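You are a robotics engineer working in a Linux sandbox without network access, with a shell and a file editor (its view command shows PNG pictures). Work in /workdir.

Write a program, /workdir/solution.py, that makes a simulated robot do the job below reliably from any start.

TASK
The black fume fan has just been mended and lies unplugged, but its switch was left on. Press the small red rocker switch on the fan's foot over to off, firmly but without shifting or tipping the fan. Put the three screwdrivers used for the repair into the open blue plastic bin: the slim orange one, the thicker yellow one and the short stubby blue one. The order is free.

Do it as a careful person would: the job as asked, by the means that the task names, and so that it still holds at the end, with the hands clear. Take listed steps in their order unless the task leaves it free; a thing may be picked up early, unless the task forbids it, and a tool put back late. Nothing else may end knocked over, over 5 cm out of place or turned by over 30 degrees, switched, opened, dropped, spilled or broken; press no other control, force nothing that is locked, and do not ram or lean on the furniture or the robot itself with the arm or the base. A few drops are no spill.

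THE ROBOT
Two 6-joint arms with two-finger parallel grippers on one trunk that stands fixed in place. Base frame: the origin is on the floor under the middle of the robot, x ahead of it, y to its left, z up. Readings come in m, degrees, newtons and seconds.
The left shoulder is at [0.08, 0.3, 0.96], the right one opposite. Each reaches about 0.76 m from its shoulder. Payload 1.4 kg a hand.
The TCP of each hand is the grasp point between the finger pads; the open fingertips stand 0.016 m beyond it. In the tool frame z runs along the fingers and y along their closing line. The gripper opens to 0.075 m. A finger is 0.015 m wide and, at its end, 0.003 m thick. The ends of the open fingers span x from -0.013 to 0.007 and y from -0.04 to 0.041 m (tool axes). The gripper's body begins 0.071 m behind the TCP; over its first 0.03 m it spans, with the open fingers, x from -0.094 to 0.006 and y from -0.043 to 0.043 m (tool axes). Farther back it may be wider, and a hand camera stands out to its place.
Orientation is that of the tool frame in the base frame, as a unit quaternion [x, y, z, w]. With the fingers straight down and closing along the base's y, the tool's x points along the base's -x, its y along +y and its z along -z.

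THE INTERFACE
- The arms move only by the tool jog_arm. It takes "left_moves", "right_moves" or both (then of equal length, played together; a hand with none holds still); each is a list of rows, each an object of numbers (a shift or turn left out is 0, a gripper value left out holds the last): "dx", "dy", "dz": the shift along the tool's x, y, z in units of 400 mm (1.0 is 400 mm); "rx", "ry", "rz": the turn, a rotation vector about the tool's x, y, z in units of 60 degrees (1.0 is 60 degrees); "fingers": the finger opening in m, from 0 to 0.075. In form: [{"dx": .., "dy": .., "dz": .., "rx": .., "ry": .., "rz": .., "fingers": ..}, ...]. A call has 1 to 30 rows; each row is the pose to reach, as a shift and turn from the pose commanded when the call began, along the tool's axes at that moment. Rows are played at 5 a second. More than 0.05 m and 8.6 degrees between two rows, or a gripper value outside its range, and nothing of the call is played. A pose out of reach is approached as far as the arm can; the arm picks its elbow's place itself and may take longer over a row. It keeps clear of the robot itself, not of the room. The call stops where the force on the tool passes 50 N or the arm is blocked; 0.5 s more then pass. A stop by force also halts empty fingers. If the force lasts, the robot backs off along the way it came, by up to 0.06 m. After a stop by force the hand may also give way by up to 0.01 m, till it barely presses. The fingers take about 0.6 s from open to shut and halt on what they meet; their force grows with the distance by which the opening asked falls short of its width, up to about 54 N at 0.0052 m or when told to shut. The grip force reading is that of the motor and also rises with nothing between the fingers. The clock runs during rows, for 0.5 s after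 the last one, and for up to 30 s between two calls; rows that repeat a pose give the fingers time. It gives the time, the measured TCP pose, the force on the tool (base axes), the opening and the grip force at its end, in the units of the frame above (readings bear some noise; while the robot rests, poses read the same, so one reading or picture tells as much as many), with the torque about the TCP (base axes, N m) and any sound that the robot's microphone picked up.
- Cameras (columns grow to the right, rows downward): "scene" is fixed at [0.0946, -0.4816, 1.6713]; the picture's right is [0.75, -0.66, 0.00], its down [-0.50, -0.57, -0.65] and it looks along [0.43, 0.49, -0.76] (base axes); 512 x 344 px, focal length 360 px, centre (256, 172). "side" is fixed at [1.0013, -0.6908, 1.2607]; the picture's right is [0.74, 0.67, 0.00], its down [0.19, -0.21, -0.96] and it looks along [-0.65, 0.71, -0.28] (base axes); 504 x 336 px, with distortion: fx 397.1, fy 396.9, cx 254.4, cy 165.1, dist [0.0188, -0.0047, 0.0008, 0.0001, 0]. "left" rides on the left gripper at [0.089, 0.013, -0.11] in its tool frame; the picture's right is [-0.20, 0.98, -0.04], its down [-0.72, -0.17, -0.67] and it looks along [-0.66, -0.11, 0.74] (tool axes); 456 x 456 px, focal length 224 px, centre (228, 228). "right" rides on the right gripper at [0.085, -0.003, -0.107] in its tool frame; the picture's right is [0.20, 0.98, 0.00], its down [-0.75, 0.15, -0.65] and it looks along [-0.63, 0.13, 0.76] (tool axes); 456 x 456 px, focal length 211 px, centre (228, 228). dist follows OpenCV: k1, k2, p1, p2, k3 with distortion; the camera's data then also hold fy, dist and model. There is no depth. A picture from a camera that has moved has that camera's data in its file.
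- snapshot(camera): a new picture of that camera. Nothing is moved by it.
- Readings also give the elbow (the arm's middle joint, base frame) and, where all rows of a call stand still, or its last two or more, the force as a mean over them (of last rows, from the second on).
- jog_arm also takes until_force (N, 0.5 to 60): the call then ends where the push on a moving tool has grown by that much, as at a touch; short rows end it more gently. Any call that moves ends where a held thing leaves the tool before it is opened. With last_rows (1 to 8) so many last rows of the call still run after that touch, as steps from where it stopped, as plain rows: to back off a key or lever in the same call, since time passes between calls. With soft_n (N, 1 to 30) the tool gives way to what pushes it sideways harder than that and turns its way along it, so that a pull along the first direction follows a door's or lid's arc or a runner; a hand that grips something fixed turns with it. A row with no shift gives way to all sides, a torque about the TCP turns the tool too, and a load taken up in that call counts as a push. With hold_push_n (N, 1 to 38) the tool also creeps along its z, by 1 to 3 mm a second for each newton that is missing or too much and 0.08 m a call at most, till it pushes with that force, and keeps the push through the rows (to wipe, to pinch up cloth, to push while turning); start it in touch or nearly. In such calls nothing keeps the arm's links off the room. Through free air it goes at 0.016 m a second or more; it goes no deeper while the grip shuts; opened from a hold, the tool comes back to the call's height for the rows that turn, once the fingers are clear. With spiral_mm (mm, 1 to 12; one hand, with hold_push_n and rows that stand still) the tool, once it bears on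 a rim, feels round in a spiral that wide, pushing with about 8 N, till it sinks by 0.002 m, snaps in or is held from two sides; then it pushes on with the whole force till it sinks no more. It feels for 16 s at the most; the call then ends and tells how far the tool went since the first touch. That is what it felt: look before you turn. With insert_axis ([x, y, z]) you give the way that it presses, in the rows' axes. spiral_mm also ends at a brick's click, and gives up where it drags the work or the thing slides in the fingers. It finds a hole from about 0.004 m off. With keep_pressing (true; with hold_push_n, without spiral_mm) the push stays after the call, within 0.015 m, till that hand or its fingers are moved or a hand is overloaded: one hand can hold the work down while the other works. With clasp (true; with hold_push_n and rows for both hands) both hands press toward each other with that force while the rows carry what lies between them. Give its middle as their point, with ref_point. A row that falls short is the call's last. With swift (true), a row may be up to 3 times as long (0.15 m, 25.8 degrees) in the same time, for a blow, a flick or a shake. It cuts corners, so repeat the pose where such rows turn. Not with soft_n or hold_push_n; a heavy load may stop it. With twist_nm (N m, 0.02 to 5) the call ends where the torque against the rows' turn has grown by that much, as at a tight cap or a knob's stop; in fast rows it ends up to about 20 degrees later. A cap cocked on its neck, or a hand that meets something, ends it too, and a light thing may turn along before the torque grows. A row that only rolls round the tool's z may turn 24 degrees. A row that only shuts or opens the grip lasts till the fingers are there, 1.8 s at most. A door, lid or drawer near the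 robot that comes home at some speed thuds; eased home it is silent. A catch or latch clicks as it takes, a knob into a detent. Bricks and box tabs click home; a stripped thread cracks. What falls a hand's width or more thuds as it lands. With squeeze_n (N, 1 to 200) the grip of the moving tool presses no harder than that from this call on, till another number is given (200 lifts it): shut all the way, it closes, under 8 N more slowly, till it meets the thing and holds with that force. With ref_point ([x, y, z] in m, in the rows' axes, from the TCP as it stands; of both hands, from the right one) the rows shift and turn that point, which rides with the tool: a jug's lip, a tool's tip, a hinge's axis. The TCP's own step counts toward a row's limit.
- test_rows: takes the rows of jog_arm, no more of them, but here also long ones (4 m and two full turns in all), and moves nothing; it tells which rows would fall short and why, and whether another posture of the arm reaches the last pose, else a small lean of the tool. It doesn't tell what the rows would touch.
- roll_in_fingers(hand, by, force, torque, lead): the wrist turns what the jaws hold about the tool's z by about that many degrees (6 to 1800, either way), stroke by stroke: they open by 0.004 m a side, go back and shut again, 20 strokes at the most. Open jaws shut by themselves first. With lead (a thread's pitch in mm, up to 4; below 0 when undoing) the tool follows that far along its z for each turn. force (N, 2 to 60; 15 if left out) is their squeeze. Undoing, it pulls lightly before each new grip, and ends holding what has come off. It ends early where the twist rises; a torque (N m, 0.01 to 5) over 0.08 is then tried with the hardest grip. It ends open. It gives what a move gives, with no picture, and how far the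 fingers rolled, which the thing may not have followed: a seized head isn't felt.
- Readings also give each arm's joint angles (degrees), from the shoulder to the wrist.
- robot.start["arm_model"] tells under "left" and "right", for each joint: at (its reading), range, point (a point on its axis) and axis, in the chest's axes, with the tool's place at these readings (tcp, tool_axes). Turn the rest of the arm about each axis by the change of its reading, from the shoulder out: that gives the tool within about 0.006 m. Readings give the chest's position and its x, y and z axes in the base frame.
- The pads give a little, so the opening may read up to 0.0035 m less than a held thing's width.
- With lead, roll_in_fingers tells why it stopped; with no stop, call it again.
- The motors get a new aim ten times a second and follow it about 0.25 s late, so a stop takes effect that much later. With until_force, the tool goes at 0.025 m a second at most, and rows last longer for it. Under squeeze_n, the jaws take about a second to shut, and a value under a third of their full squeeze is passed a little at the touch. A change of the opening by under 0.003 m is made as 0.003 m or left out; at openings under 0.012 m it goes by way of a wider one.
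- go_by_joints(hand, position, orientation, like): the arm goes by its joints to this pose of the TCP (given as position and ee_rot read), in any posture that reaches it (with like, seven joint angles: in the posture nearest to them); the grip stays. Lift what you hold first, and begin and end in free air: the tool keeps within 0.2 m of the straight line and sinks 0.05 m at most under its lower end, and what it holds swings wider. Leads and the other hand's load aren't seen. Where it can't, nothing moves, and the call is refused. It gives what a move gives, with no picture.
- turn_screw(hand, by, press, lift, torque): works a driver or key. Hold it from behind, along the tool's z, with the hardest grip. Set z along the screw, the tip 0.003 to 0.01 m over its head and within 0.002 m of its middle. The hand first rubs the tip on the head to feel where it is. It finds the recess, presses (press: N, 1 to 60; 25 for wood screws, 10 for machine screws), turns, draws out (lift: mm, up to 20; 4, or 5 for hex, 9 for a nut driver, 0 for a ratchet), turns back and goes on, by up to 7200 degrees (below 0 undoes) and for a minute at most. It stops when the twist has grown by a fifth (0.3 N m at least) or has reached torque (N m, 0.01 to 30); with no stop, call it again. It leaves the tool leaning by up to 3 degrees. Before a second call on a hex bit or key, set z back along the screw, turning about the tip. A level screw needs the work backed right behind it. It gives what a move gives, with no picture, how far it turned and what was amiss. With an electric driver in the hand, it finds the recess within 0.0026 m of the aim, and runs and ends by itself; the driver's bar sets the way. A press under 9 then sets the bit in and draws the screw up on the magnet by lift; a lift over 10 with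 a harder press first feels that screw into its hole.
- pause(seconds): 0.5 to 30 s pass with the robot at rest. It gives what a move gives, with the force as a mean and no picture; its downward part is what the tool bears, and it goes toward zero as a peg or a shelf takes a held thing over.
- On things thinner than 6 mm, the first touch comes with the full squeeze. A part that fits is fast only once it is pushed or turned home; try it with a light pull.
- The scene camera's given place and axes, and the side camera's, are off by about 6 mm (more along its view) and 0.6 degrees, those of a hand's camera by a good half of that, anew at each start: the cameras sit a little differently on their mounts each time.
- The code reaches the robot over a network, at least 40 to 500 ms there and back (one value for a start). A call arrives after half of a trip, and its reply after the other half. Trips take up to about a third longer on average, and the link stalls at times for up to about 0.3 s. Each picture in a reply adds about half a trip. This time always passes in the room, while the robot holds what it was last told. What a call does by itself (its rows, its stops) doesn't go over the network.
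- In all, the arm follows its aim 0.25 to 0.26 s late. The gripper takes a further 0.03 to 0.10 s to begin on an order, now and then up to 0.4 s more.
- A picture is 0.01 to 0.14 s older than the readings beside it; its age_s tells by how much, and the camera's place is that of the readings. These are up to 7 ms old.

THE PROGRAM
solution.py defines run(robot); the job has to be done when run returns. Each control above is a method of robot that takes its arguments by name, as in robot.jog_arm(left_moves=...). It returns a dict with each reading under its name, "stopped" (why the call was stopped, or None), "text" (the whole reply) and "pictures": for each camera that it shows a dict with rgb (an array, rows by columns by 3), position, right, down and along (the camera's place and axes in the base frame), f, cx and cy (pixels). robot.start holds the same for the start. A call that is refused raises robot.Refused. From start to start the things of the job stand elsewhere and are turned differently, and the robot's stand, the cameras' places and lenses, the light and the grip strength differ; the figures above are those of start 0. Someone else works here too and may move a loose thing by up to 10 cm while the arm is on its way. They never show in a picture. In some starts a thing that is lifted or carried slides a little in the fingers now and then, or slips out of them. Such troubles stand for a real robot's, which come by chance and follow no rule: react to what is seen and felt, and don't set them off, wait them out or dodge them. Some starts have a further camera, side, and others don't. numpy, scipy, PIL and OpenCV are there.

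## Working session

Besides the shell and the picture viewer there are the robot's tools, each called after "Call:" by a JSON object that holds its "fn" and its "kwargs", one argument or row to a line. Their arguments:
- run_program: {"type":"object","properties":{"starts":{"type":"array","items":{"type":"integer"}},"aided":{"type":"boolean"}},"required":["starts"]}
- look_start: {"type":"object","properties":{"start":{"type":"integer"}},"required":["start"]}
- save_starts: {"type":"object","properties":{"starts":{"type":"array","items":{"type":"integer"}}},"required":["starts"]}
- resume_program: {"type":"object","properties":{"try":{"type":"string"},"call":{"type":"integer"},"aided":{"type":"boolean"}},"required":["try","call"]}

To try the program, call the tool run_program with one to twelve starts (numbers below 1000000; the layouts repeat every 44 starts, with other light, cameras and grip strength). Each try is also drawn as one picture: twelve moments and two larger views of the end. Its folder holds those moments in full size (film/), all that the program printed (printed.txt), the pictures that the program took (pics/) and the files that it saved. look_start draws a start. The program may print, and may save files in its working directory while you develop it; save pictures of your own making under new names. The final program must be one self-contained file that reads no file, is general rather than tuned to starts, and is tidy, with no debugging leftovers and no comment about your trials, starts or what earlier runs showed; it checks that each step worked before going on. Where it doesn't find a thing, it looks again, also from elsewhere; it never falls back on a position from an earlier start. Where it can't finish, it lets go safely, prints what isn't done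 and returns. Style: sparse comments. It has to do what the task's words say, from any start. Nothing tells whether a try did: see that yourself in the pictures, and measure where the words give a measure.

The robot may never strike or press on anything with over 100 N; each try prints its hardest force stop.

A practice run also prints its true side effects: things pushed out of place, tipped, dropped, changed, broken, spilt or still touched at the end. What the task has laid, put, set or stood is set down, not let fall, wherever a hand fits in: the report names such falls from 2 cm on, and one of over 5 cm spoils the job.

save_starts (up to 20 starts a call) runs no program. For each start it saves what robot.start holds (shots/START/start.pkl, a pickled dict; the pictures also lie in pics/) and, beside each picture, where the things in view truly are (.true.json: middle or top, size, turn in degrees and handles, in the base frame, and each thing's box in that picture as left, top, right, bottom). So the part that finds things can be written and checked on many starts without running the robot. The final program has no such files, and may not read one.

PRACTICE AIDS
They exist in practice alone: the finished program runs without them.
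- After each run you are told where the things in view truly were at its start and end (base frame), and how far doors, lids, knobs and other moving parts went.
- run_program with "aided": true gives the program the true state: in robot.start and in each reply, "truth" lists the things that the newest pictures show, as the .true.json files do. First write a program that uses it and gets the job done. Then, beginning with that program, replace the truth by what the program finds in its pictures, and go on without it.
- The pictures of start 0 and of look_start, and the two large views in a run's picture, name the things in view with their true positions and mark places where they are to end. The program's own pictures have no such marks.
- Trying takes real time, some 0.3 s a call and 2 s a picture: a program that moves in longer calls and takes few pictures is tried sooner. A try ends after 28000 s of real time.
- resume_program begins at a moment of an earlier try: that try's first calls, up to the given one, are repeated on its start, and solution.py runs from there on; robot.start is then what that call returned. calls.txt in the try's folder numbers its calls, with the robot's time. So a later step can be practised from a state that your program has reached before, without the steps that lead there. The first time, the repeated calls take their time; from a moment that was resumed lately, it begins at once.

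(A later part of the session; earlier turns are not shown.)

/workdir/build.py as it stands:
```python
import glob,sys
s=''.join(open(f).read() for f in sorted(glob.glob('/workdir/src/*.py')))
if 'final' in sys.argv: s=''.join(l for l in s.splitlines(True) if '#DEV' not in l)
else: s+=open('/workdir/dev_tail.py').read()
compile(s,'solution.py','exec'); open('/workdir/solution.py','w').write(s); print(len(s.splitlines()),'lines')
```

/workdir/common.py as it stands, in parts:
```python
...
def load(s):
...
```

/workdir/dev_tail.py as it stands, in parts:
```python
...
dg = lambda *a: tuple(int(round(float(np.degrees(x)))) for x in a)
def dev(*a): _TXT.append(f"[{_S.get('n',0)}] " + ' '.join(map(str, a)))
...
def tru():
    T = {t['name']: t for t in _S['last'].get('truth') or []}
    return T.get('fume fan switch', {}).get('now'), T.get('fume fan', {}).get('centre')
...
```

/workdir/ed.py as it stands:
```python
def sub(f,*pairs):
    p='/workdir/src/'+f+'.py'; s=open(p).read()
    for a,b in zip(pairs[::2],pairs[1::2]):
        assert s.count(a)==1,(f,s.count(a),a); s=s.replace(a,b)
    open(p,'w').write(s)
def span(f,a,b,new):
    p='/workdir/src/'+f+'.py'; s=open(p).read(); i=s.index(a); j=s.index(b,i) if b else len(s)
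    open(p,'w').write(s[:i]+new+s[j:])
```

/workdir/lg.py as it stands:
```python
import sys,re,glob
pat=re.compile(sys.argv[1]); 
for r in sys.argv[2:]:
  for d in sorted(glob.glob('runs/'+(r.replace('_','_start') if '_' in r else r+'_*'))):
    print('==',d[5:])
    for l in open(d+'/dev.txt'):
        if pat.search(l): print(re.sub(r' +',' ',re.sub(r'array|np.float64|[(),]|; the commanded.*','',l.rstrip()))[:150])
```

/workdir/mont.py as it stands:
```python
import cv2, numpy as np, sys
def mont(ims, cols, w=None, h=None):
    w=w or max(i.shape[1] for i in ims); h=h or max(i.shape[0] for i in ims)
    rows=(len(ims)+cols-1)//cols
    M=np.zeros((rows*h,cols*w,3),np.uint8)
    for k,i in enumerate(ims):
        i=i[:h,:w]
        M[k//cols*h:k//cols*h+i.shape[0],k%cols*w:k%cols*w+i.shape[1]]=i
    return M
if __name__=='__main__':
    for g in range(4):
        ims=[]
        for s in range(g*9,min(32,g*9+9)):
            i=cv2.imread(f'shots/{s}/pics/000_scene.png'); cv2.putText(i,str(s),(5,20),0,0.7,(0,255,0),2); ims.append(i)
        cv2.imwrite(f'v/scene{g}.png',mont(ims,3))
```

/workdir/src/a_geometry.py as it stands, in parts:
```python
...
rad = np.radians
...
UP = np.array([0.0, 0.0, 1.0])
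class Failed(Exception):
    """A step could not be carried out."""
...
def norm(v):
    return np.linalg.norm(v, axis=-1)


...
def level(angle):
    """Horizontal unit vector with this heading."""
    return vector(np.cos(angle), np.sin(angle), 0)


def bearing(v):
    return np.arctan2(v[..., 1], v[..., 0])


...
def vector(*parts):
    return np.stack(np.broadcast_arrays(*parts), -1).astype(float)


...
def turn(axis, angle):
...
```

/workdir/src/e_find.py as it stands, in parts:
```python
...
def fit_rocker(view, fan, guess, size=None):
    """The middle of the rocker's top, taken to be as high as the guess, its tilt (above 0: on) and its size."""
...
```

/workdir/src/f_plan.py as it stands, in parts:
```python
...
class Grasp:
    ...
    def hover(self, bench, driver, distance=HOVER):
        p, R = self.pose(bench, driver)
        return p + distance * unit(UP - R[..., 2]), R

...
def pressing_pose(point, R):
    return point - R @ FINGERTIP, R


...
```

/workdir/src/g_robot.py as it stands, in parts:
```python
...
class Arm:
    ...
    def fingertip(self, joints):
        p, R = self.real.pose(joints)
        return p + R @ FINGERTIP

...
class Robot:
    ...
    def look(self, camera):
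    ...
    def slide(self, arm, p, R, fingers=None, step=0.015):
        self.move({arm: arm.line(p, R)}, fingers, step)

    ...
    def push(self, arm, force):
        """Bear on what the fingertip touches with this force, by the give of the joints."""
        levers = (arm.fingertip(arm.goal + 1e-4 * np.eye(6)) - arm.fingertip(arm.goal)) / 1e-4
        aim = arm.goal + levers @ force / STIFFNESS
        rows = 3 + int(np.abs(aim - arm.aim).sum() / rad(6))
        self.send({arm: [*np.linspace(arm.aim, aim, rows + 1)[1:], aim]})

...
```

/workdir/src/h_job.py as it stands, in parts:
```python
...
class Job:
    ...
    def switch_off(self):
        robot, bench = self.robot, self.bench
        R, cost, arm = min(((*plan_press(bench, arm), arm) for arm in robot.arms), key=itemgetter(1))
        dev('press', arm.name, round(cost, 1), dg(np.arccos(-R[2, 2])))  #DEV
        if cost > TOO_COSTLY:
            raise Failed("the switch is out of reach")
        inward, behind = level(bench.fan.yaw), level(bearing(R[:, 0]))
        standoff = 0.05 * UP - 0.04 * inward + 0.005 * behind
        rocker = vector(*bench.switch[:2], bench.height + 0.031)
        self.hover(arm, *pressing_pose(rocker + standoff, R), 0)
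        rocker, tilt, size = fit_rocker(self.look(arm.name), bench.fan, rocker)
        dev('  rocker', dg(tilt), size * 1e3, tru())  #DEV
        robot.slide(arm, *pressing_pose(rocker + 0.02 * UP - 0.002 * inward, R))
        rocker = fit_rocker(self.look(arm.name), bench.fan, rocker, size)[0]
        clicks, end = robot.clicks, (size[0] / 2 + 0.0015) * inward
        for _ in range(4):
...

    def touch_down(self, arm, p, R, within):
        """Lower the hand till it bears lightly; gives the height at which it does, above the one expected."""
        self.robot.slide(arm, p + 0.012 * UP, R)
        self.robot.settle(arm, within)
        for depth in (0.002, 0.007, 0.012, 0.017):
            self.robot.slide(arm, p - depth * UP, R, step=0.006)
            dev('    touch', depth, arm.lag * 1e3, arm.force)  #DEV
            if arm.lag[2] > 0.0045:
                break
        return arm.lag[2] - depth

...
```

Call:
{"fn": "run_program", "kwargs": {
  "starts": [32,33,34,35,36,37]
}}

```text
start 32: the program ran to its end; ended at 776 s after 372 calls; force stops 1, the hardest at 50 N; side effects: none; picture: runs/026_start32/film.png
truly, at the start (base frame, m): fume fan switch middle [0.556, 0.135, 0.817], turned to 12.0 degrees (shut -12.0, open 12.0); fume fan middle [0.594, 0.179, 0.865], turned -94.0 degrees; flat screwdriver middle [0.705, 0.01, 0.799], turned 84.0 degrees; knob bin middle [0.508, -0.362, 0.845], turned 29.0 degrees; stubby screwdriver middle [0.451, 0.063, 0.807], turned -100.0 degrees; cross-head screwdriver middle [0.64, -0.127, 0.805], turned -4.0 degrees; barrel knob middle [0.476, -0.368, 0.801], turned -49.0 degrees; dome knob middle [0.498, -0.348, 0.804], turned -2.0 degrees; skirted knob middle [0.491, -0.398,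 0.801], turned 170.0 degrees; fan rotor middle [0.594, 0.179, 0.872], turned to 0.0 degrees (shut 0.0, open 360.0); skirted knob middle [0.53, -0.332, 0.801], turned 45.0 degrees; barrel knob middle [0.519, -0.38, 0.801], turned -143.0 degrees; dome knob middle [0.505, -0.43, 0.804], turned 29.0 degrees; dome knob middle [0.549, -0.372, 0.804], turned -96.0 degrees; fume fan cord middle [0.653, 0.244, 0.837]; fume fan plug middle [0.659, 0.288, 0.811], turned -94.0 degrees
truly, at the end (base frame, m): fume fan switch middle [0.559, 0.134, 0.817], turned to -12.0 degrees (shut -12.0, open 12.0); fume fan middle [0.595, 0.178, 0.865], turned -93.0 degrees; flat screwdriver middle [0.529, -0.34, 0.814], turned 96.0 degrees; knob bin middle [0.508, -0.362, 0.845], turned 29.0 degrees; stubby screwdriver middle [0.508, -0.323, 0.81], turned -37.0 degrees; cross-head screwdriver middle [0.477, -0.38, 0.812], turned -59.0 degrees; dome knob middle [0.501, -0.347, 0.804], turned -2.0 degrees; skirted knob middle [0.499, -0.399, 0.801], turned 168.0 degrees; dome knob middle [0.505, -0.43, 0.804], turned 29.0 degrees; barrel knob middle [0.519, -0.38, 0.801], turned -143.0 degrees; skirted knob middle [0.53, -0.332, 0.801], turned 45.0 degrees; dome knob middle [0.549, -0.372, 0.804], turned -96.0 degrees; skirted knob middle [0.543, -0.419, 0.801], turned 73.0 degrees; barrel knob middle [0.568, -0.407, 0.801], turned 123.0 degrees; fan rotor middle [0.595, 0.178, 0.872], turned to 0.1 degrees (shut 0.0, open 360.0)
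truly, parts that move: fume fan switch turns from -12 (shut) to 12 (open) degrees: 12 at the start, -12 to 12 on the way, -12 at the end; fan rotor turns from 0 (shut) to 360 (open) degrees: 0 at the start, 0 to 0.1 on the way, 0.1 at the end; range dial turns from 0 (shut) to 240 (open) degrees: 0 at the start, 0 to 0 on the way, 0 at the end

start 33: the program ran to its end; ended at 471 s after 211 calls; force stops 0; side effects: none; picture: runs/026_start33/film.png
truly, at the start (base frame, m): fume fan switch middle [0.539, 0.127, 0.878], turned to 12.0 degrees (shut -12.0, open 12.0); fume fan middle [0.573, 0.174, 0.925], turned -89.0 degrees; flat screwdriver middle [0.416, 0.063, 0.86], turned 93.0 degrees; knob bin middle [0.483, -0.319, 0.912], turned 155.0 degrees; stubby screwdriver middle [0.572, -0.027, 0.87], turned 171.0 degrees; cross-head screwdriver middle [0.603, -0.128, 0.868], turned 1.0 degrees; skirted knob middle [0.445, -0.319, 0.864], turned 171.0 degrees; dome knob middle [0.467, -0.277, 0.866], turned 30.0 degrees; barrel knob middle [0.485, -0.239, 0.863], turned -111.0 degrees; fume fan plug middle [0.59, 0.297, 0.873], turned -89.0 degrees; barrel knob middle [0.492, -0.298, 0.863], turned -17.0 degrees; dome knob middle [0.477, -0.336, 0.866], turned 124.0 degrees; skirted knob middle [0.509, -0.255, 0.864], turned -158.0 degrees; fan rotor middle [0.572, 0.174, 0.931], turned to -0.0 degrees (shut 0.0, open 360.0); fume fan cord middle [0.615, 0.234, 0.897]; barrel knob middle [0.508, -0.341, 0.863], turned 77.0 degrees
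truly, at the end (base frame, m): fume fan switch middle [0.54, 0.127, 0.878], turned to -12.0 degrees (shut -12.0, open 12.0); fume fan middle [0.573, 0.174, 0.925], turned -89.0 degrees; flat screwdriver middle [0.46, -0.306, 0.874], turned 80.0 degrees; knob bin middle [0.483, -0.319, 0.912], turned 155.0 degrees; stubby screwdriver middle [0.522, -0.281, 0.876], turned -128.0 degrees; cross-head screwdriver middle [0.493, -0.327, 0.876], turned 77.0 degrees; skirted knob middle [0.44, -0.318, 0.864], turned 170.0 degrees; dome knob middle [0.475, -0.331, 0.866], turned 124.0 degrees; dome knob middle [0.467, -0.277, 0.866], turned 30.0 degrees; barrel knob middle [0.492, -0.298, 0.863], turned -17.0 degrees; barrel knob middle [0.509, -0.341, 0.863], turned 77.0 degrees; barrel knob middle [0.484, -0.238, 0.863], turned -111.0 degrees; skirted knob middle [0.525, -0.31, 0.864], turned -64.0 degrees; skirted knob middle [0.507, -0.253, 0.864], turned -157.0 degrees; dome knob middle [0.555, -0.293, 0.866], turned 160.0 degrees; fume fan plug middle [0.59, 0.297, 0.873], turned -89.0 degrees
truly, parts that move: fume fan switch turns from -12 (shut) to 12 (open) degrees: 12 at the start, -12 to 12 on the way, -12 at the end; fan rotor turns from 0 (shut) to 360 (open) degrees: -0 at the start, -0 to -0 on the way, -0 at the end

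start 34: the program ran to its end; ended at 563 s after 228 calls; force stops 0; side effects: none; picture: runs/026_start34/film.png
truly, at the start (base frame, m): fume fan switch middle [0.576, 0.171, 0.789], turned to 12.0 degrees (shut -12.0, open 12.0); fume fan middle [0.606, 0.224, 0.84], turned -82.0 degrees; flat screwdriver middle [0.504, -0.046, 0.768], turned -70.0 degrees; knob bin middle [0.533, -0.25, 0.817], turned -44.0 degrees; stubby screwdriver middle [0.501, 0.161, 0.776], turned -6.0 degrees; cross-head screwdriver middle [0.663, -0.025, 0.774], turned 5.0 degrees; dome knob middle [0.466, -0.27, 0.774], turned -44.0 degrees; skirted knob middle [0.488, -0.301, 0.772], turned 3.0 degrees; barrel knob middle [0.504, -0.323, 0.771], turned 50.0 degrees; skirted knob middle [0.493, -0.246, 0.772], turned 97.0 degrees; barrel knob middle [0.518, -0.267, 0.771], turned 144.0 degrees; dome knob middle [0.534, -0.293, 0.774], turned -169.0 degrees; barrel knob middle [0.518, -0.222, 0.771], turned -122.0 degrees; dome knob middle [0.544, -0.237, 0.774], turned -75.0 degrees; skirted knob middle [0.567, -0.261, 0.772], turned -28.0 degrees; fan rotor middle [0.605, 0.224, 0.846], turned to -0.0 degrees (shut 0.0, open 360.0)
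truly, at the end (base frame, m): fume fan switch middle [0.577, 0.171, 0.789], turned to -12.0 degrees (shut -12.0, open 12.0); fume fan middle [0.606, 0.224, 0.84], turned -82.0 degrees; flat screwdriver middle [0.544, -0.263, 0.783], turned 43.0 degrees; knob bin middle [0.533, -0.25, 0.817], turned -44.0 degrees; stubby screwdriver middle [0.574, -0.227, 0.78], turned -135.0 degrees; cross-head screwdriver middle [0.516, -0.233, 0.777], turned -129.0 degrees; dome knob middle [0.466, -0.27, 0.774], turned -44.0 degrees; skirted knob middle [0.485, -0.244, 0.772], turned 98.0 degrees; barrel knob middle [0.493, -0.222, 0.771], turned -117.0 degrees; barrel knob middle [0.516, -0.263, 0.771], turned 144.0 degrees; dome knob middle [0.535, -0.294, 0.774], turned -168.0 degrees; dome knob middle [0.545, -0.238, 0.774], turned -76.0 degrees; fan rotor middle [0.605, 0.224, 0.846], turned to -0.0 degrees (shut 0.0, open 360.0); skirted knob middle [0.567, -0.261, 0.772], turned -28.0 degrees; fume fan plug middle [0.6, 0.369, 0.781], turned -78.0 degrees
truly, parts that move: fume fan switch turns from -12 (shut) to 12 (open) degrees: 12 at the start, -12 to 12 on the way, -12 at the end; fan rotor turns from 0 (shut) to 360 (open) degrees: -0 at the start, -0 to -0 on the way, -0 at the end; range dial turns from 0 (shut) to 240 (open) degrees: 0 at the start, 0 to 0 on the way, 0 at the end; zero knob turns from -120 (shut) to 120 (open) degrees: -0 at the start, -0 to -0 on the way, -0 at the end

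start 35: the program ran to its end; ended at 520 s after 221 calls; force stops 0; side effects: cross-head screwdriver was let fall 2 cm into its place; picture: runs/026_start35/film.png
truly, at the start (base frame, m): fume fan switch middle [0.56, 0.113, 0.879], turned to 12.0 degrees (shut -12.0, open 12.0); fume fan middle [0.563, 0.174, 0.927], turned -58.0 degrees; flat screwdriver middle [0.641, -0.002, 0.86], turned 7.0 degrees; knob bin middle [0.543, -0.387, 0.914], turned 138.0 degrees; stubby screwdriver middle [0.472, -0.05, 0.871], turned 120.0 degrees; cross-head screwdriver middle [0.634, -0.09, 0.867], turned 7.0 degrees; fume fan plug middle [0.573, 0.339, 0.874], turned -83.0 degrees; fume fan cord middle [0.578, 0.287, 0.899]; skirted knob middle [0.507, -0.377, 0.864], turned 154.0 degrees; fan rotor middle [0.562, 0.174, 0.934], turned to -0.0 degrees (shut 0.0, open 360.0); dome knob middle [0.54, -0.343, 0.866], turned 13.0 degrees; dome knob middle [0.532, -0.402, 0.866], turned 107.0 degrees; barrel knob middle [0.558, -0.37, 0.864], turned -34.0 degrees; barrel knob middle [0.569, -0.311, 0.864], turned -128.0 degrees; barrel knob middle [0.56, -0.416, 0.864], turned 60.0 degrees; skirted knob middle [0.587, -0.334, 0.864], turned -175.0 degrees
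truly, at the end (base frame, m): fume fan switch middle [0.56, 0.113, 0.879], turned to -12.0 degrees (shut -12.0, open 12.0); fume fan middle [0.563, 0.174, 0.927], turned -58.0 degrees; flat screwdriver middle [0.566, -0.382, 0.877], turned -136.0 degrees; knob bin middle [0.543, -0.387, 0.914], turned 138.0 degrees; stubby screwdriver middle [0.535, -0.426, 0.874], turned 46.0 degrees; cross-head screwdriver middle [0.529, -0.375, 0.871], turned 46.0 degrees; skirted knob middle [0.497, -0.363, 0.864], turned 144.0 degrees; dome knob middle [0.532, -0.402, 0.866], turned 107.0 degrees; dome knob middle [0.54, -0.343, 0.866], turned 13.0 degrees; barrel knob middle [0.557, -0.37, 0.864], turned -34.0 degrees; fume fan plug middle [0.573, 0.339, 0.874], turned -83.0 degrees; fume fan cord middle [0.578, 0.288, 0.899]; barrel knob middle [0.56, -0.416, 0.864], turned 60.0 degrees; barrel knob middle [0.564, -0.302, 0.864], turned -122.0 degrees; fan rotor middle [0.562, 0.174, 0.934], turned to -0.0 degrees (shut 0.0, open 360.0); skirted knob middle [0.585, -0.391, 0.864], turned -81.0 degrees
truly, parts that move: fume fan switch turns from -12 (shut) to 12 (open) degrees: 12 at the start, -12 to 12 on the way, -12 at the end; fan rotor turns from 0 (shut) to 360 (open) degrees: -0 at the start, -0 to -0 on the way, -0 at the end

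start 36: the program ran to its end; ended at 487 s after 240 calls; force stops 0; side effects: none; picture: runs/026_start36/film.png
truly, at the start (base frame, m): fume fan switch middle [0.602, 0.15, 0.805], turned to 12.0 degrees (shut -12.0, open 12.0); fume fan middle [0.613, 0.211, 0.853], turned -67.0 degrees; flat screwdriver middle [0.624, -0.002, 0.787], turned -142.0 degrees; knob bin middle [0.596, -0.395, 0.835], turned -155.0 degrees; stubby screwdriver middle [0.509, -0.017, 0.794], turned 115.0 degrees; cross-head screwdriver middle [0.696, -0.098, 0.794], turned 5.0 degrees; barrel knob middle [0.535, -0.342, 0.79], turned -61.0 degrees; skirted knob middle [0.564, -0.333, 0.79], turned -108.0 degrees; dome knob middle [0.552, -0.381, 0.792], turned 80.0 degrees; dome knob middle [0.605, -0.321, 0.792], turned -155.0 degrees; fan rotor middle [0.613, 0.211, 0.859], turned to 0.0 degrees (shut 0.0, open 360.0); skirted knob middle [0.57, -0.425, 0.79], turned -139.0 degrees; fume fan plug middle [0.636, 0.364, 0.795], turned -93.0 degrees; fume fan cord middle [0.672, 0.282, 0.829]; roll of copper tape middle [0.786, 0.14, 0.802], turned -103.0 degrees
truly, at the end (base frame, m): fume fan switch middle [0.602, 0.15, 0.805], turned to -11.9 degrees (shut -12.0, open 12.0); fume fan middle [0.613, 0.211, 0.853], turned -67.0 degrees; flat screwdriver middle [0.582, -0.401, 0.797], turned 104.0 degrees; knob bin middle [0.596, -0.395, 0.835], turned -155.0 degrees; cross-head screwdriver middle [0.609, -0.392, 0.801], turned -77.0 degrees; barrel knob middle [0.535, -0.342, 0.79], turned -61.0 degrees; dome knob middle [0.552, -0.381, 0.792], turned 80.0 degrees; skirted knob middle [0.563, -0.333, 0.79], turned -108.0 degrees; fan rotor middle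 [0.613, 0.211, 0.859], turned to 0.0 degrees (shut 0.0, open 360.0); skirted knob middle [0.57, -0.425, 0.79], turned -139.0 degrees
truly, parts that move: fume fan switch turns from -12 (shut) to 12 (open) degrees: 12 at the start, -12 to 12 on the way, -11.9 at the end; fan rotor turns from 0 (shut) to 360 (open) degrees: 0 at the start, 0 to 0 on the way, 0 at the end; range dial turns from 0 (shut) to 240 (open) degrees: 0 at the start, 0 to 0 on the way, 0 at the end

start 37: the program ran to its end; ended at 621 s after 300 calls; force stops 0; side effects: none; picture: runs/026_start37/film.png
truly, at the start (base frame, m): fume fan switch middle [0.597, 0.127, 0.841], turned to 12.0 degrees (shut -12.0, open 12.0); fume fan middle [0.617, 0.183, 0.89], turned -73.0 degrees; flat screwdriver middle [0.696, 0.023, 0.821], turned -28.0 degrees; knob bin middle [0.577, -0.375, 0.873], turned 165.0 degrees; stubby screwdriver middle [0.541, 0.045, 0.829], turned 94.0 degrees; cross-head screwdriver middle [0.657, -0.101, 0.828], turned -2.0 degrees; dome knob middle [0.553, -0.338, 0.828], turned 40.0 degrees; skirted knob middle [0.539, -0.382, 0.824], turned -179.0 degrees; barrel knob middle [0.564, -0.298, 0.824], turned -101.0 degrees; barrel knob middle [0.582, -0.354, 0.824], turned -7.0 degrees; skirted knob middle [0.591, -0.309, 0.824], turned -148.0 degrees; dome knob middle [0.575, -0.392, 0.828], turned 134.0 degrees; fan rotor middle [0.617, 0.183, 0.897], turned to -0.0 degrees (shut 0.0, open 360.0); fume fan plug middle [0.654, 0.295, 0.835], turned -90.0 degrees; fume fan cord middle [0.666, 0.243, 0.859]; red test lead middle [0.793, -0.197, 0.857]
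truly, at the end (base frame, m): fume fan switch middle [0.598, 0.128, 0.841], turned to -12.0 degrees (shut -12.0, open 12.0); fume fan middle [0.617, 0.183, 0.89], turned -73.0 degrees; flat screwdriver middle [0.595, -0.381, 0.838], turned -94.0 degrees; knob bin middle [0.577, -0.375, 0.873], turned 165.0 degrees; stubby screwdriver middle [0.591, -0.419, 0.833], turned 79.0 degrees; cross-head screwdriver middle [0.617, -0.373, 0.832], turned -99.0 degrees; skirted knob middle [0.539, -0.382, 0.824], turned -179.0 degrees; dome knob middle [0.553, -0.338, 0.828], turned 40.0 degrees; barrel knob middle [0.561, -0.296, 0.824], turned -101.0 degrees; dome knob middle [0.575, -0.392, 0.828], turned 134.0 degrees; barrel knob middle [0.578, -0.354, 0.824], turned -6.0 degrees; skirted knob middle [0.583, -0.307, 0.824], turned -147.0 degrees; fan rotor middle [0.617, 0.183, 0.897], turned to -0.0 degrees (shut 0.0, open 360.0)
truly, parts that move: fume fan switch turns from -12 (shut) to 12 (open) degrees: 12 at the start, -12 to 12 on the way, -12 at the end; fan rotor turns from 0 (shut) to 360 (open) degrees: -0 at the start, -0 to -0 on the way, -0 at the end; range dial turns from 0 (shut) to 240 (open) degrees: 0 at the start, 0 to 0 on the way, 0 at the end
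```

```bash
cd /workdir && cp solution.py final_026.py; cat runs/026_*/printed.txt; grep -v -E "s (jog_arm|snapshot)$" runs/026_start32/calls.txt | head; ls runs/026_start36/pics/*.png | tail -4; python - <<'E'
import glob,cv2,numpy as np
f=sorted(glob.glob('runs/026_start36/pics/*right.png'))[-2:]
cv2.imwrite('v/b.png',np.hstack([cv2.imread(x) for x in f]))
E
```

```text
runs/026_start36/pics/252_right.png
runs/026_start36/pics/260_right.png
runs/026_start36/pics/273_right.png
runs/026_start36/pics/276_right.png
```

View /workdir/v/b.png

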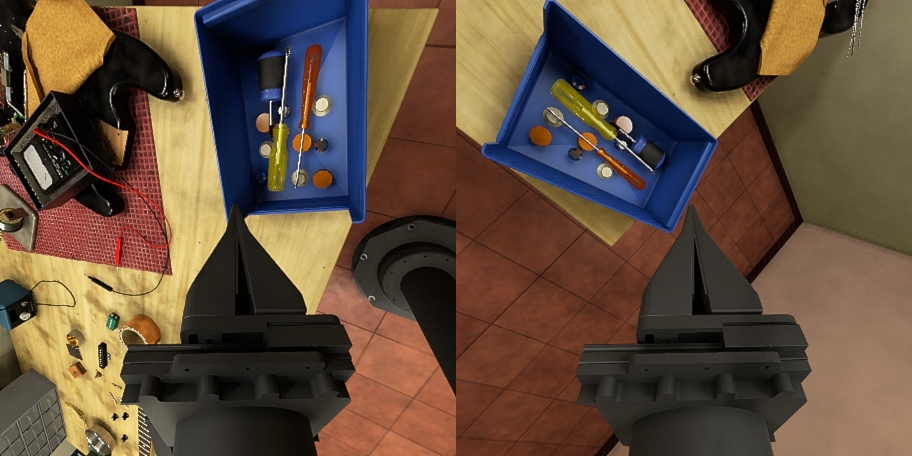

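View /workdir/runs/026_start32/film.png

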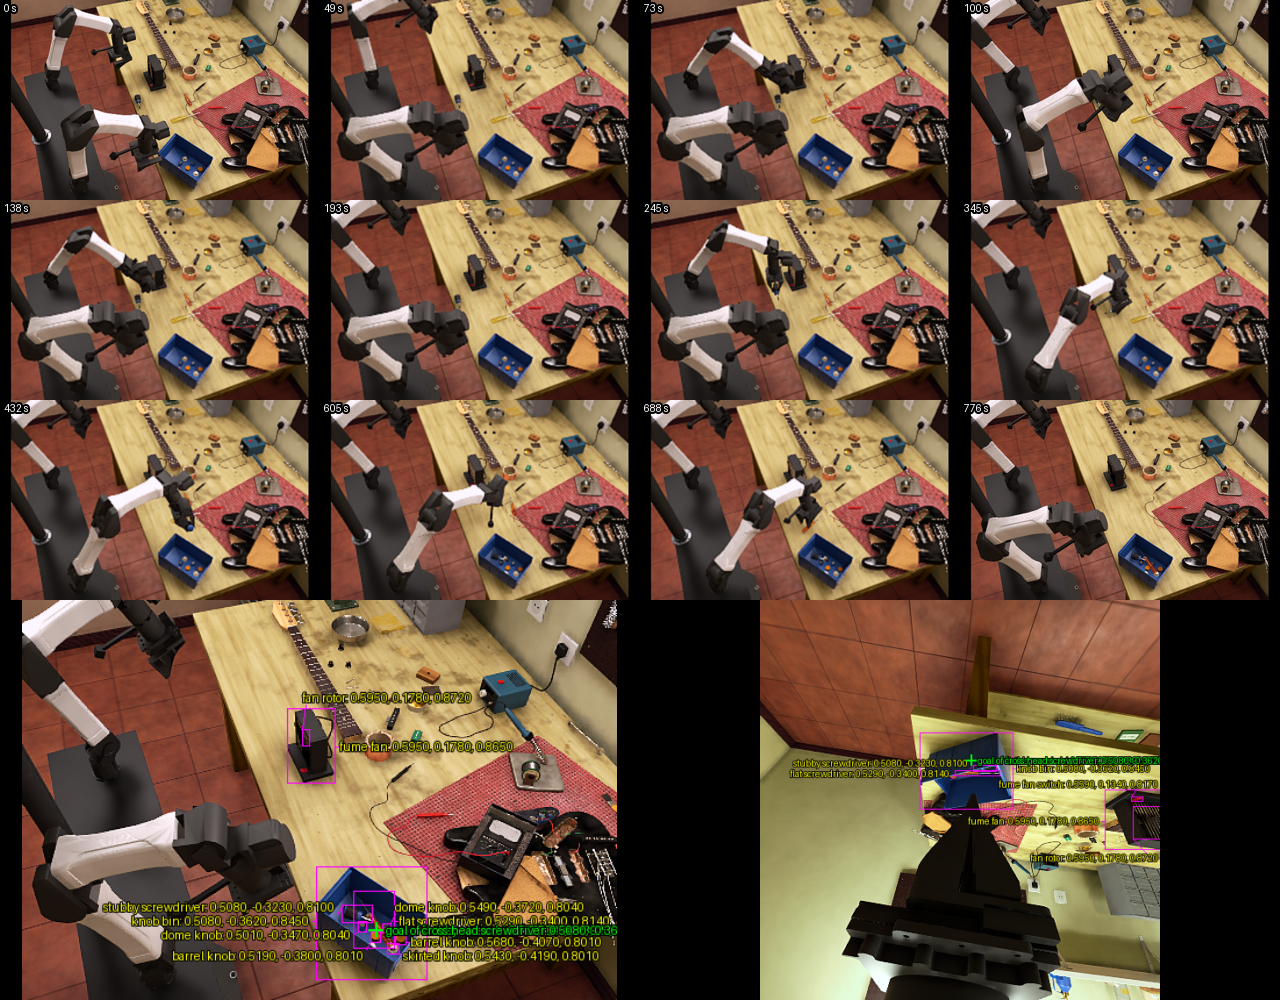

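```bash
cd /workdir && python build.py
```

```text
1788 lines
```

Call:
{"fn": "run_program", "kwargs": {
  "starts": [32],
  "aided": true
}}

```text
start 32: the program ran to its end; ended at 747 s after 381 calls; force stops 0; side effects: none; picture: runs/027_start32/film.png
truly, at the start (base frame, m): fume fan switch middle [0.556, 0.135, 0.817], turned to 12.0 degrees (shut -12.0, open 12.0); fume fan middle [0.594, 0.179, 0.865], turned -94.0 degrees; flat screwdriver middle [0.705, 0.01, 0.799], turned 84.0 degrees; knob bin middle [0.508, -0.362, 0.845], turned 29.0 degrees; stubby screwdriver middle [0.451, 0.063, 0.807], turned -100.0 degrees; cross-head screwdriver middle [0.64, -0.127, 0.805], turned -4.0 degrees; barrel knob middle [0.476, -0.368, 0.801], turned -49.0 degrees; dome knob middle [0.498, -0.348, 0.804], turned -2.0 degrees; skirted knob middle [0.491, -0.398, 0.801], turned 170.0 degrees; fan rotor middle [0.594, 0.179, 0.872], turned to 0.0 degrees (shut 0.0, open 360.0); skirted knob middle [0.53, -0.332, 0.801], turned 45.0 degrees; barrel knob middle [0.519, -0.38, 0.801], turned -143.0 degrees; dome knob middle [0.505, -0.43, 0.804], turned 29.0 degrees; dome knob middle [0.549, -0.372, 0.804], turned -96.0 degrees; fume fan cord middle [0.653, 0.244, 0.837]; fume fan plug middle [0.659, 0.288, 0.811], turned -94.0 degrees
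truly, at the end (base frame, m): fume fan switch middle [0.557, 0.135, 0.817], turned to -12.0 degrees (shut -12.0, open 12.0); fume fan middle [0.594, 0.179, 0.865], turned -94.0 degrees; flat screwdriver middle [0.482, -0.379, 0.81], turned -66.0 degrees; knob bin middle [0.508, -0.362, 0.845], turned 29.0 degrees; stubby screwdriver middle [0.49, -0.319, 0.827], turned 41.0 degrees; cross-head screwdriver middle [0.529, -0.36, 0.809], turned -63.0 degrees; barrel knob middle [0.472, -0.399, 0.801], turned -59.0 degrees; dome knob middle [0.498, -0.349, 0.804], turned -2.0 degrees; skirted knob middle [0.496, -0.402, 0.801], turned 178.0 degrees; dome knob middle [0.505, -0.43, 0.804], turned 29.0 degrees; barrel knob middle [0.519, -0.38, 0.801], turned -143.0 degrees; dome knob middle [0.549, -0.372, 0.804], turned -96.0 degrees; skirted knob middle [0.541, -0.417, 0.801], turned 76.0 degrees; skirted knob middle [0.547, -0.331, 0.801], turned 42.0 degrees; barrel knob middle [0.568, -0.407, 0.801], turned 123.0 degrees; fan rotor middle [0.593, 0.179, 0.872], turned to 0.0 degrees (shut 0.0, open 360.0)
truly, parts that move: fume fan switch turns from -12 (shut) to 12 (open) degrees: 12 at the start, -12 to 12 on the way, -12 at the end; fan rotor turns from 0 (shut) to 360 (open) degrees: 0 at the start, 0 to 0 on the way, 0 at the end; range dial turns from 0 (shut) to 240 (open) degrees: 0 at the start, 0 to 0 on the way, 0 at the end
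```

```bash
cd /workdir && python lg.py 'press|rocker|tip |push|click|FAIL|stopped|MOVED|SLID' 027_32; cat t13.py
```

```text
== 027_start32
[19] press left 0.0 36
[22] rocker 17 [16.2 8.7 3. ] 12.0 [0.594 0.179 0.865]
[31] tip [1. 0.4 1.9] miss [ 2.2 -1.5 0. ] h 32.9 11.4 [0.594 0.179 0.865]
[39] tip [ 0.3 1.1 -0.2] miss [0.5 1.1 0. ] h 32.7 11.4 [0.594 0.179 0.865]
[40] push 3 [-0.1 -0. -0. ] [-1.2 0. 3.6] 11.5 [0.594 0.179 0.865]
[41] push 4.5 [-0.3 -0.3 -0.3] [ 2.2 -2. 4. ] 11.5 [0.594 0.179 0.865]
[42] push 6 [-0.3 -0.6 -1. ] [-1.5 -0.3 5.7] 11.5 [0.594 0.179 0.865]
[43] push 8 [-0.6 -0.8 -1.4] [-2.2 -0.5 7.7] 11.3 [0.594 0.179 0.865]
[44] push 11 [-0.7 -0.7 -2.2] [-5. 0.7 10.5] 10.9 [0.594 0.179 0.865]
[45] push 14 [-0.8 -0.6 -2.7] [-3.4 -0.2 13.1] 10.5 [0.594 0.179 0.865]
[46] !! heard click
[46] push 18 [ 4. -1.9 -7.6] [ 0. -0.5 12.8] -12.0 [0.594 0.179 0.865]
[50] clicked True -11 -12.0 [0.594 0.179 0.865]
[63] FAILED the stubby screwdriver is not where it was
[94] !! stopped stopped in row 7 left hand: the held thing left the tool
[94] FAILED the stubby screwdriver slipped out of the fingers
from dev import *
ims=[]
for run in sys.argv[1:]:
  for l in looks(run.replace('_','_start'),lambda l:'switch' in l['tag'] and 'look_round' not in l['tag']):
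    v=l['view']; B=l['bench']; t=l['T'].get('fume fan switch'); f=l['T'].get('fume fan')
    if not v.arm: continue
    print(l['n'],'est',B.switch*1e3,round(B.height*1e3),dg(B.fan.yaw),'tip',(v.tcp+v.tool@(0.003,0,.016))*1e3,t and {k:t[k] for k in t if k not in('name','box')},f and (f['centre'],f['yaw']+90,f['size'],f['foot_top_z']))
    ims.append(crop(v,B.switch+.008*UP,.04,370))
show(ims,min(4,len(ims)))
```

```bash
cd /workdir && sed -n 20,135p runs/026_start32/calls.txt | awk '{printf "%s:%s%s ", $1,$2,($4=="snapshot"?"S":"")}'; echo; ls runs/026_start32/pics/*.png | xargs -n1 basename | head -60 | tr '\n' ' '; cat > t31.py <<'E'
import glob,cv2,json,sys,numpy as np
from mont import mont
ims=[]; sw=np.array([0.556,0.135,0.817])
for f in sorted(glob.glob('runs/026_start32/pics/*left.png')):
    j=json.load(open(f[:-3]+'json')); e=np.array(j['position'])
    if np.linalg.norm(e-sw)<0.23 and int(f.split('/')[-1][:3])<140:
        im=cv2.imread(f); im=((im/255.)**.6*255).astype('uint8')
        c=cv2.resize(im[130:270,150:290],(300,300),interpolation=cv2.INTER_CUBIC)[::-1,::-1].copy()
        cv2.putText(c,f.split('/')[-1][:3],(5,15),0,.5,(0,255,0)); ims.append(c)
cv2.imwrite('v/a.png',mont(ims[:15],5))
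E
python t31.py
```

```text
20:49.1 21:53.9 22:54.1S 23:56.2 24:56.4S 25:58.2 26:59.3 27:60.4 28:61.5 29:63.4 30:64.8 31:65.0S 32:66.6 33:68.1 34:69.6 35:71.0 36:72.5 37:74.0 38:75.5 39:76.7 40:78.7 41:83.8 42:89.0 43:89.2S 44:94.1 45:94.2S 46:96.8 47:96.9S 48:99.8 49:100.0S 50:100.3S 51:100.6S 52:100.8S 53:115.8 54:120.8 55:121.0S 56:123.2 57:123.3S 58:125.1 59:126.2 60:127.3 61:128.4 62:130.3 63:131.7 64:133.2 65:133.4S 66:135.2 67:136.7 68:137.8 69:138.8 70:139.9 71:141.8 72:143.3 73:143.5S 74:145.3 75:146.7 76:147.8 77:148.9 78:150.0 79:151.9 80:153.4 81:153.5S 82:155.3 83:156.8 84:157.9 85:159.0 86:160.1 87:161.9 88:163.4 89:163.6S 90:165.2 91:166.7 92:168.2 93:169.6 94:171.1 95:172.6 96:174.1 97:175.8 98:177.6 99:179.2 100:181.0 101:184.1 102:185.8 103:187.9 104:188.1S 105:193.3 106:198.7 107:198.9S 108:203.9 109:208.6 110:208.8S 111:218.8 112:223.3 113:223.4S 114:225.7 115:227.3 116:229.0 117:229.2S 118:231.0 119:232.5 120:234.4 121:235.9 122:236.1S 123:237.9 124:240.6 125:242.1 126:244.5 127:251.9 128:253.0 129:254.1 130:255.2 131:257.1 132:259.0 133:260.9 134:262.5 135:264.6 
000_left.png 000_right.png 000_scene.png 000_side.png 002_left.png 003_right.png 004_scene.png 005_side.png 007_left.png 008_right.png 011_left.png 013_left.png 016_left.png 017_right.png 020_right.png 023_right.png 027_left.png 030_left.png 038_left.png 055_right.png 058_right.png 060_right.png 063_right.png 064_scene.png 065_side.png 066_left.png 070_left.png 073_left.png 082_left.png 091_left.png 101_left.png 110_left.png 127_left.png 131_right.png 135_right.png 139_left.png 143_left.png 149_left.png 169_right.png 173_right.png 177_right.png 179_right.png 181_right.png 183_right.png 184_scene.png 185_side.png 186_left.png 189_right.png 193_right.png 203_right.png 220_right.png 224_right.png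 234_right.png 244_right.png 247_right.png 250_right.png 252_right.png 266_right.png 270_right.png 275_right.png xargs: basename: terminated by signal 13
```

View /workdir/v/a.png

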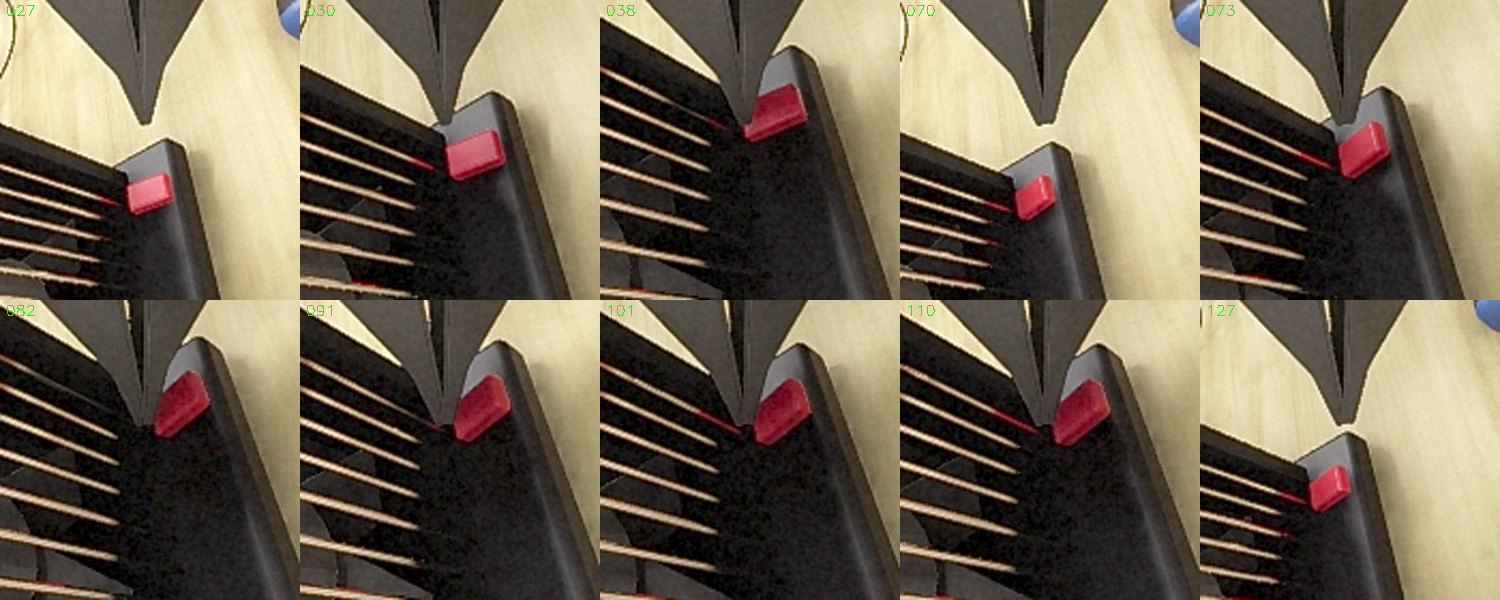

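```bash
cd /workdir && cat > e.py <<'E'
from ed import *
span('h_job','''        inward, behind = level(bench.fan.yaw), level(bearing(R[:, 0]))
''','''    def touch_down''','''        standoff = 0.05 * UP - 0.04 * level(bench.fan.yaw) + 0.005 * level(bearing(R[:, 0]))
        rocker = vector(*bench.switch[:2], bench.height + 0.031)
        self.hover(arm, *pressing_pose(rocker + standoff, R), 0)
        rocker, size = self.read_rocker(arm, rocker)
        if not self.fan_off:
            rocker = self.press_rocker(arm, R, rocker, size)
            robot.slide(arm, *pressing_pose(rocker + standoff, R))
            self.read_rocker(arm, rocker, size)
        if not self.fan_off:
            raise Failed("the rocker did not go over")

    def read_rocker(self, arm, guess, size=None):
        """See by its tilt, and by whether a click was heard, if the rocker is off; gives its place and size."""
        rocker, tilt, size = fit_rocker(self.look(arm.name), self.bench.fan, guess, size)
        dev('  rocker', dg(tilt), size * 1e3, self.robot.clicks, tru())  #DEV
        self.fan_off = tilt < rad(4 if self.robot.clicks else -5)
        return rocker, size

    def press_rocker(self, arm, R, rocker, size):
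        """Set the fingertip on the rocker's far end and press harder till it clicks; gives the rocker's place."""
        robot, bench, inward = self.robot, self.bench, level(self.bench.fan.yaw)
        robot.slide(arm, *pressing_pose(rocker + 0.02 * UP - 0.002 * inward, R))
        rocker = fit_rocker(self.look(arm.name), bench.fan, rocker, size)[0]
        clicks, end = robot.clicks, (size[0] / 2 + 0.0015) * inward
        for _ in range(4):
            self.touch_down(arm, *pressing_pose(rocker + end, R), 0.0012)
            tip = arm.fingertip(arm.joints)
            old = rocker + end  #DEV
            rocker = fit_rocker(self.look(arm.name), bench.fan, tip - end, size)[0]
            miss = (tip - rocker - end) @ turn(2, bench.fan.yaw)
            dev('  tip', (tip - old) * 1e3, 'miss', miss * 1e3, 'h', round((tip[2] - bench.height) * 1e3, 1), tru())  #DEV
            if robot.clicks > clicks or (abs(miss[0]) < 0.002 and abs(miss[1]) < 0.005):
                break
            robot.slide(arm, *pressing_pose(tip + 0.012 * UP, R))
        else:
            raise Failed("the fingertip does not land on the rocker")
        arm.goal = arm.joints
        with suppress(Failed):  # the jolt of a stiff rocker going over may stop the arm
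            for force in (3, 4.5, 6, 8, 11, 14, 17, 20, 24, 28, 33, 38):
                if robot.clicks == clicks:
                    robot.push(arm, force * (0.4 * inward - UP))
                    dev('  push', force, (arm.fingertip(arm.joints) - tip) * 1e3, arm.force, tru())  #DEV
        robot.slide(arm, *pressing_pose(tip + 0.02 * UP - 0.003 * inward, R))
        return rocker

''')
E
python e.py && python build.py; grep -h -E "  rocker " runs/02[2-7]_*/dev.txt | awk '{print $3}' | tr -d '(),' | sort -n | uniq -c | awk '{printf "%s:%s ",$2,$1}'; echo; grep -h "clicked" runs/02[2-7]_*/dev.txt | awk '{print $3,$4}' | tr -d '(),' | sort | uniq -c | tr '\n' ';'; echo; for d in runs/02[2-5]_*; do grep -h " push " $d/dev.txt 2>/dev/null | tail -1 | awk '{printf "%s ",$3}'; done; echo; python lg.py 'direct|berth|down|grip|spot|areas|FAIL|SLID' 027_32
```

```text
1799 lines
7:1 9:2 11:2 12:1 13:4 14:7 15:2 16:4 17:9 18:4 19:1 20:1 21:2 
      9 True -10;      8 True -11;      4 True -12;      3 True -13;      2 True -14;      1 True -15;      1 True -4;      3 True -7;      2 True -8;      7 True -9;
8 6 3 23 6 28 4.5 14 23 14 11 4.5 4.5 14 14 8 11 3 8 14 3 8 6 11 4.5 11 8 14 
== 027_start32
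[56] areas [0 0 0]
[56] stubby direct 12.7 0.25 41 -11 180 ideal 3.6 -6 0 easy left 0.0 0.28 0 0 180
[63] FAILED the stubby screwdriver is not where it was
[76] stubby direct 10.8 0.24 33 4 180 ideal 3.6 -8 0 easy left 0.1 0.25 -2 -2 181
[92] grip 33.0 of 33.0 [0.5 0.5 4.7]
[94] FAILED the stubby screwdriver slipped out of the fingers
[106] yellow direct 9.9 0.19 18 7 0 ideal 6.0 1 0 easy right 0.3 0.15 20 1 0
[141] grip 26.5 of 26.0 [ 5.2 -1.5 4.6]
[143] spot 0.0 0.55 -0.17 -32 2 0
[148] down 2 [ 4.1 -2.2 1.9] 26.0
[152] yellow direct 5.9 0.28 -4 7 0 ideal 5.8 -12 0 easy right 0.0 0.21 0 0 0
[186] grip 26.8 of 25.1 [ 8.1 -1. 5.1]
[188] berth 6.5 0.0 0.5 0 1 17 -9
[197] areas [0 960 0]
[197] berth 6.5 -0.0 0.5 0 0 17 -19
[209] down -1 [ 3.5 -3.9 -0.7] 26.5
[219] areas [0 1368 0]
[219] orange direct 3713.3 0.15 45 -18 0 ideal 4.2 -1 0 easy right 6.5 0.15 48 -20 -13
[237] grip 18.2 of 18.8 [ 6.8 -2.7 2.8]
[239] spot 0.0 0.54 -0.14 -1 2 0
[245] down 12 [12.5 1.3 4.6] 17.4
[249] orange direct 5.3 0.16 11 -2 0 ideal 4.2 -3 0 easy right 0.0 0.16 0 0 0
[282] grip 19.8 of 18.7 [ 6.3 -0.6 3.3]
[284] berth 5.8 0.1 -0.3 0 7 -10 2
[294] down 2 [ 5.4 -2.6 1.8] 19.8
[304] areas [0 1420 508]
[304] stubby direct 11.5 0.26 21 -7 180 ideal 8.2 11 0 easy left 0.0 0.24 -3 -2 181
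[319] grip 33.3 of 33.0 [-0.8 0.6 5. ]
[321] spot 0.2 0.51 -0.01 34 2 -3
[326] down 2 [-1.4 0.4 2.1] 31.5
[330] stubby direct 10.1 0.25 16 -9 0 ideal 9.2 1 0 easy left 0.0 0.23 -4 2 180
[358] grip 31.5 of 33.0 [ 5.5 -0.8 5.6]
[360] berth 10.8 -0.6 -0.4 95 3 14 9
[371] down -1 [ 3.6 -3.4 -1.4] 30.7
[380] areas [768 1224 768]
```

```bash
cd /workdir && python - <<'E'
from ed import *
sub('h_job','28, 33, 38):','28, 33, 38, 43):')
E
python build.py
```

```text
1799 lines
```

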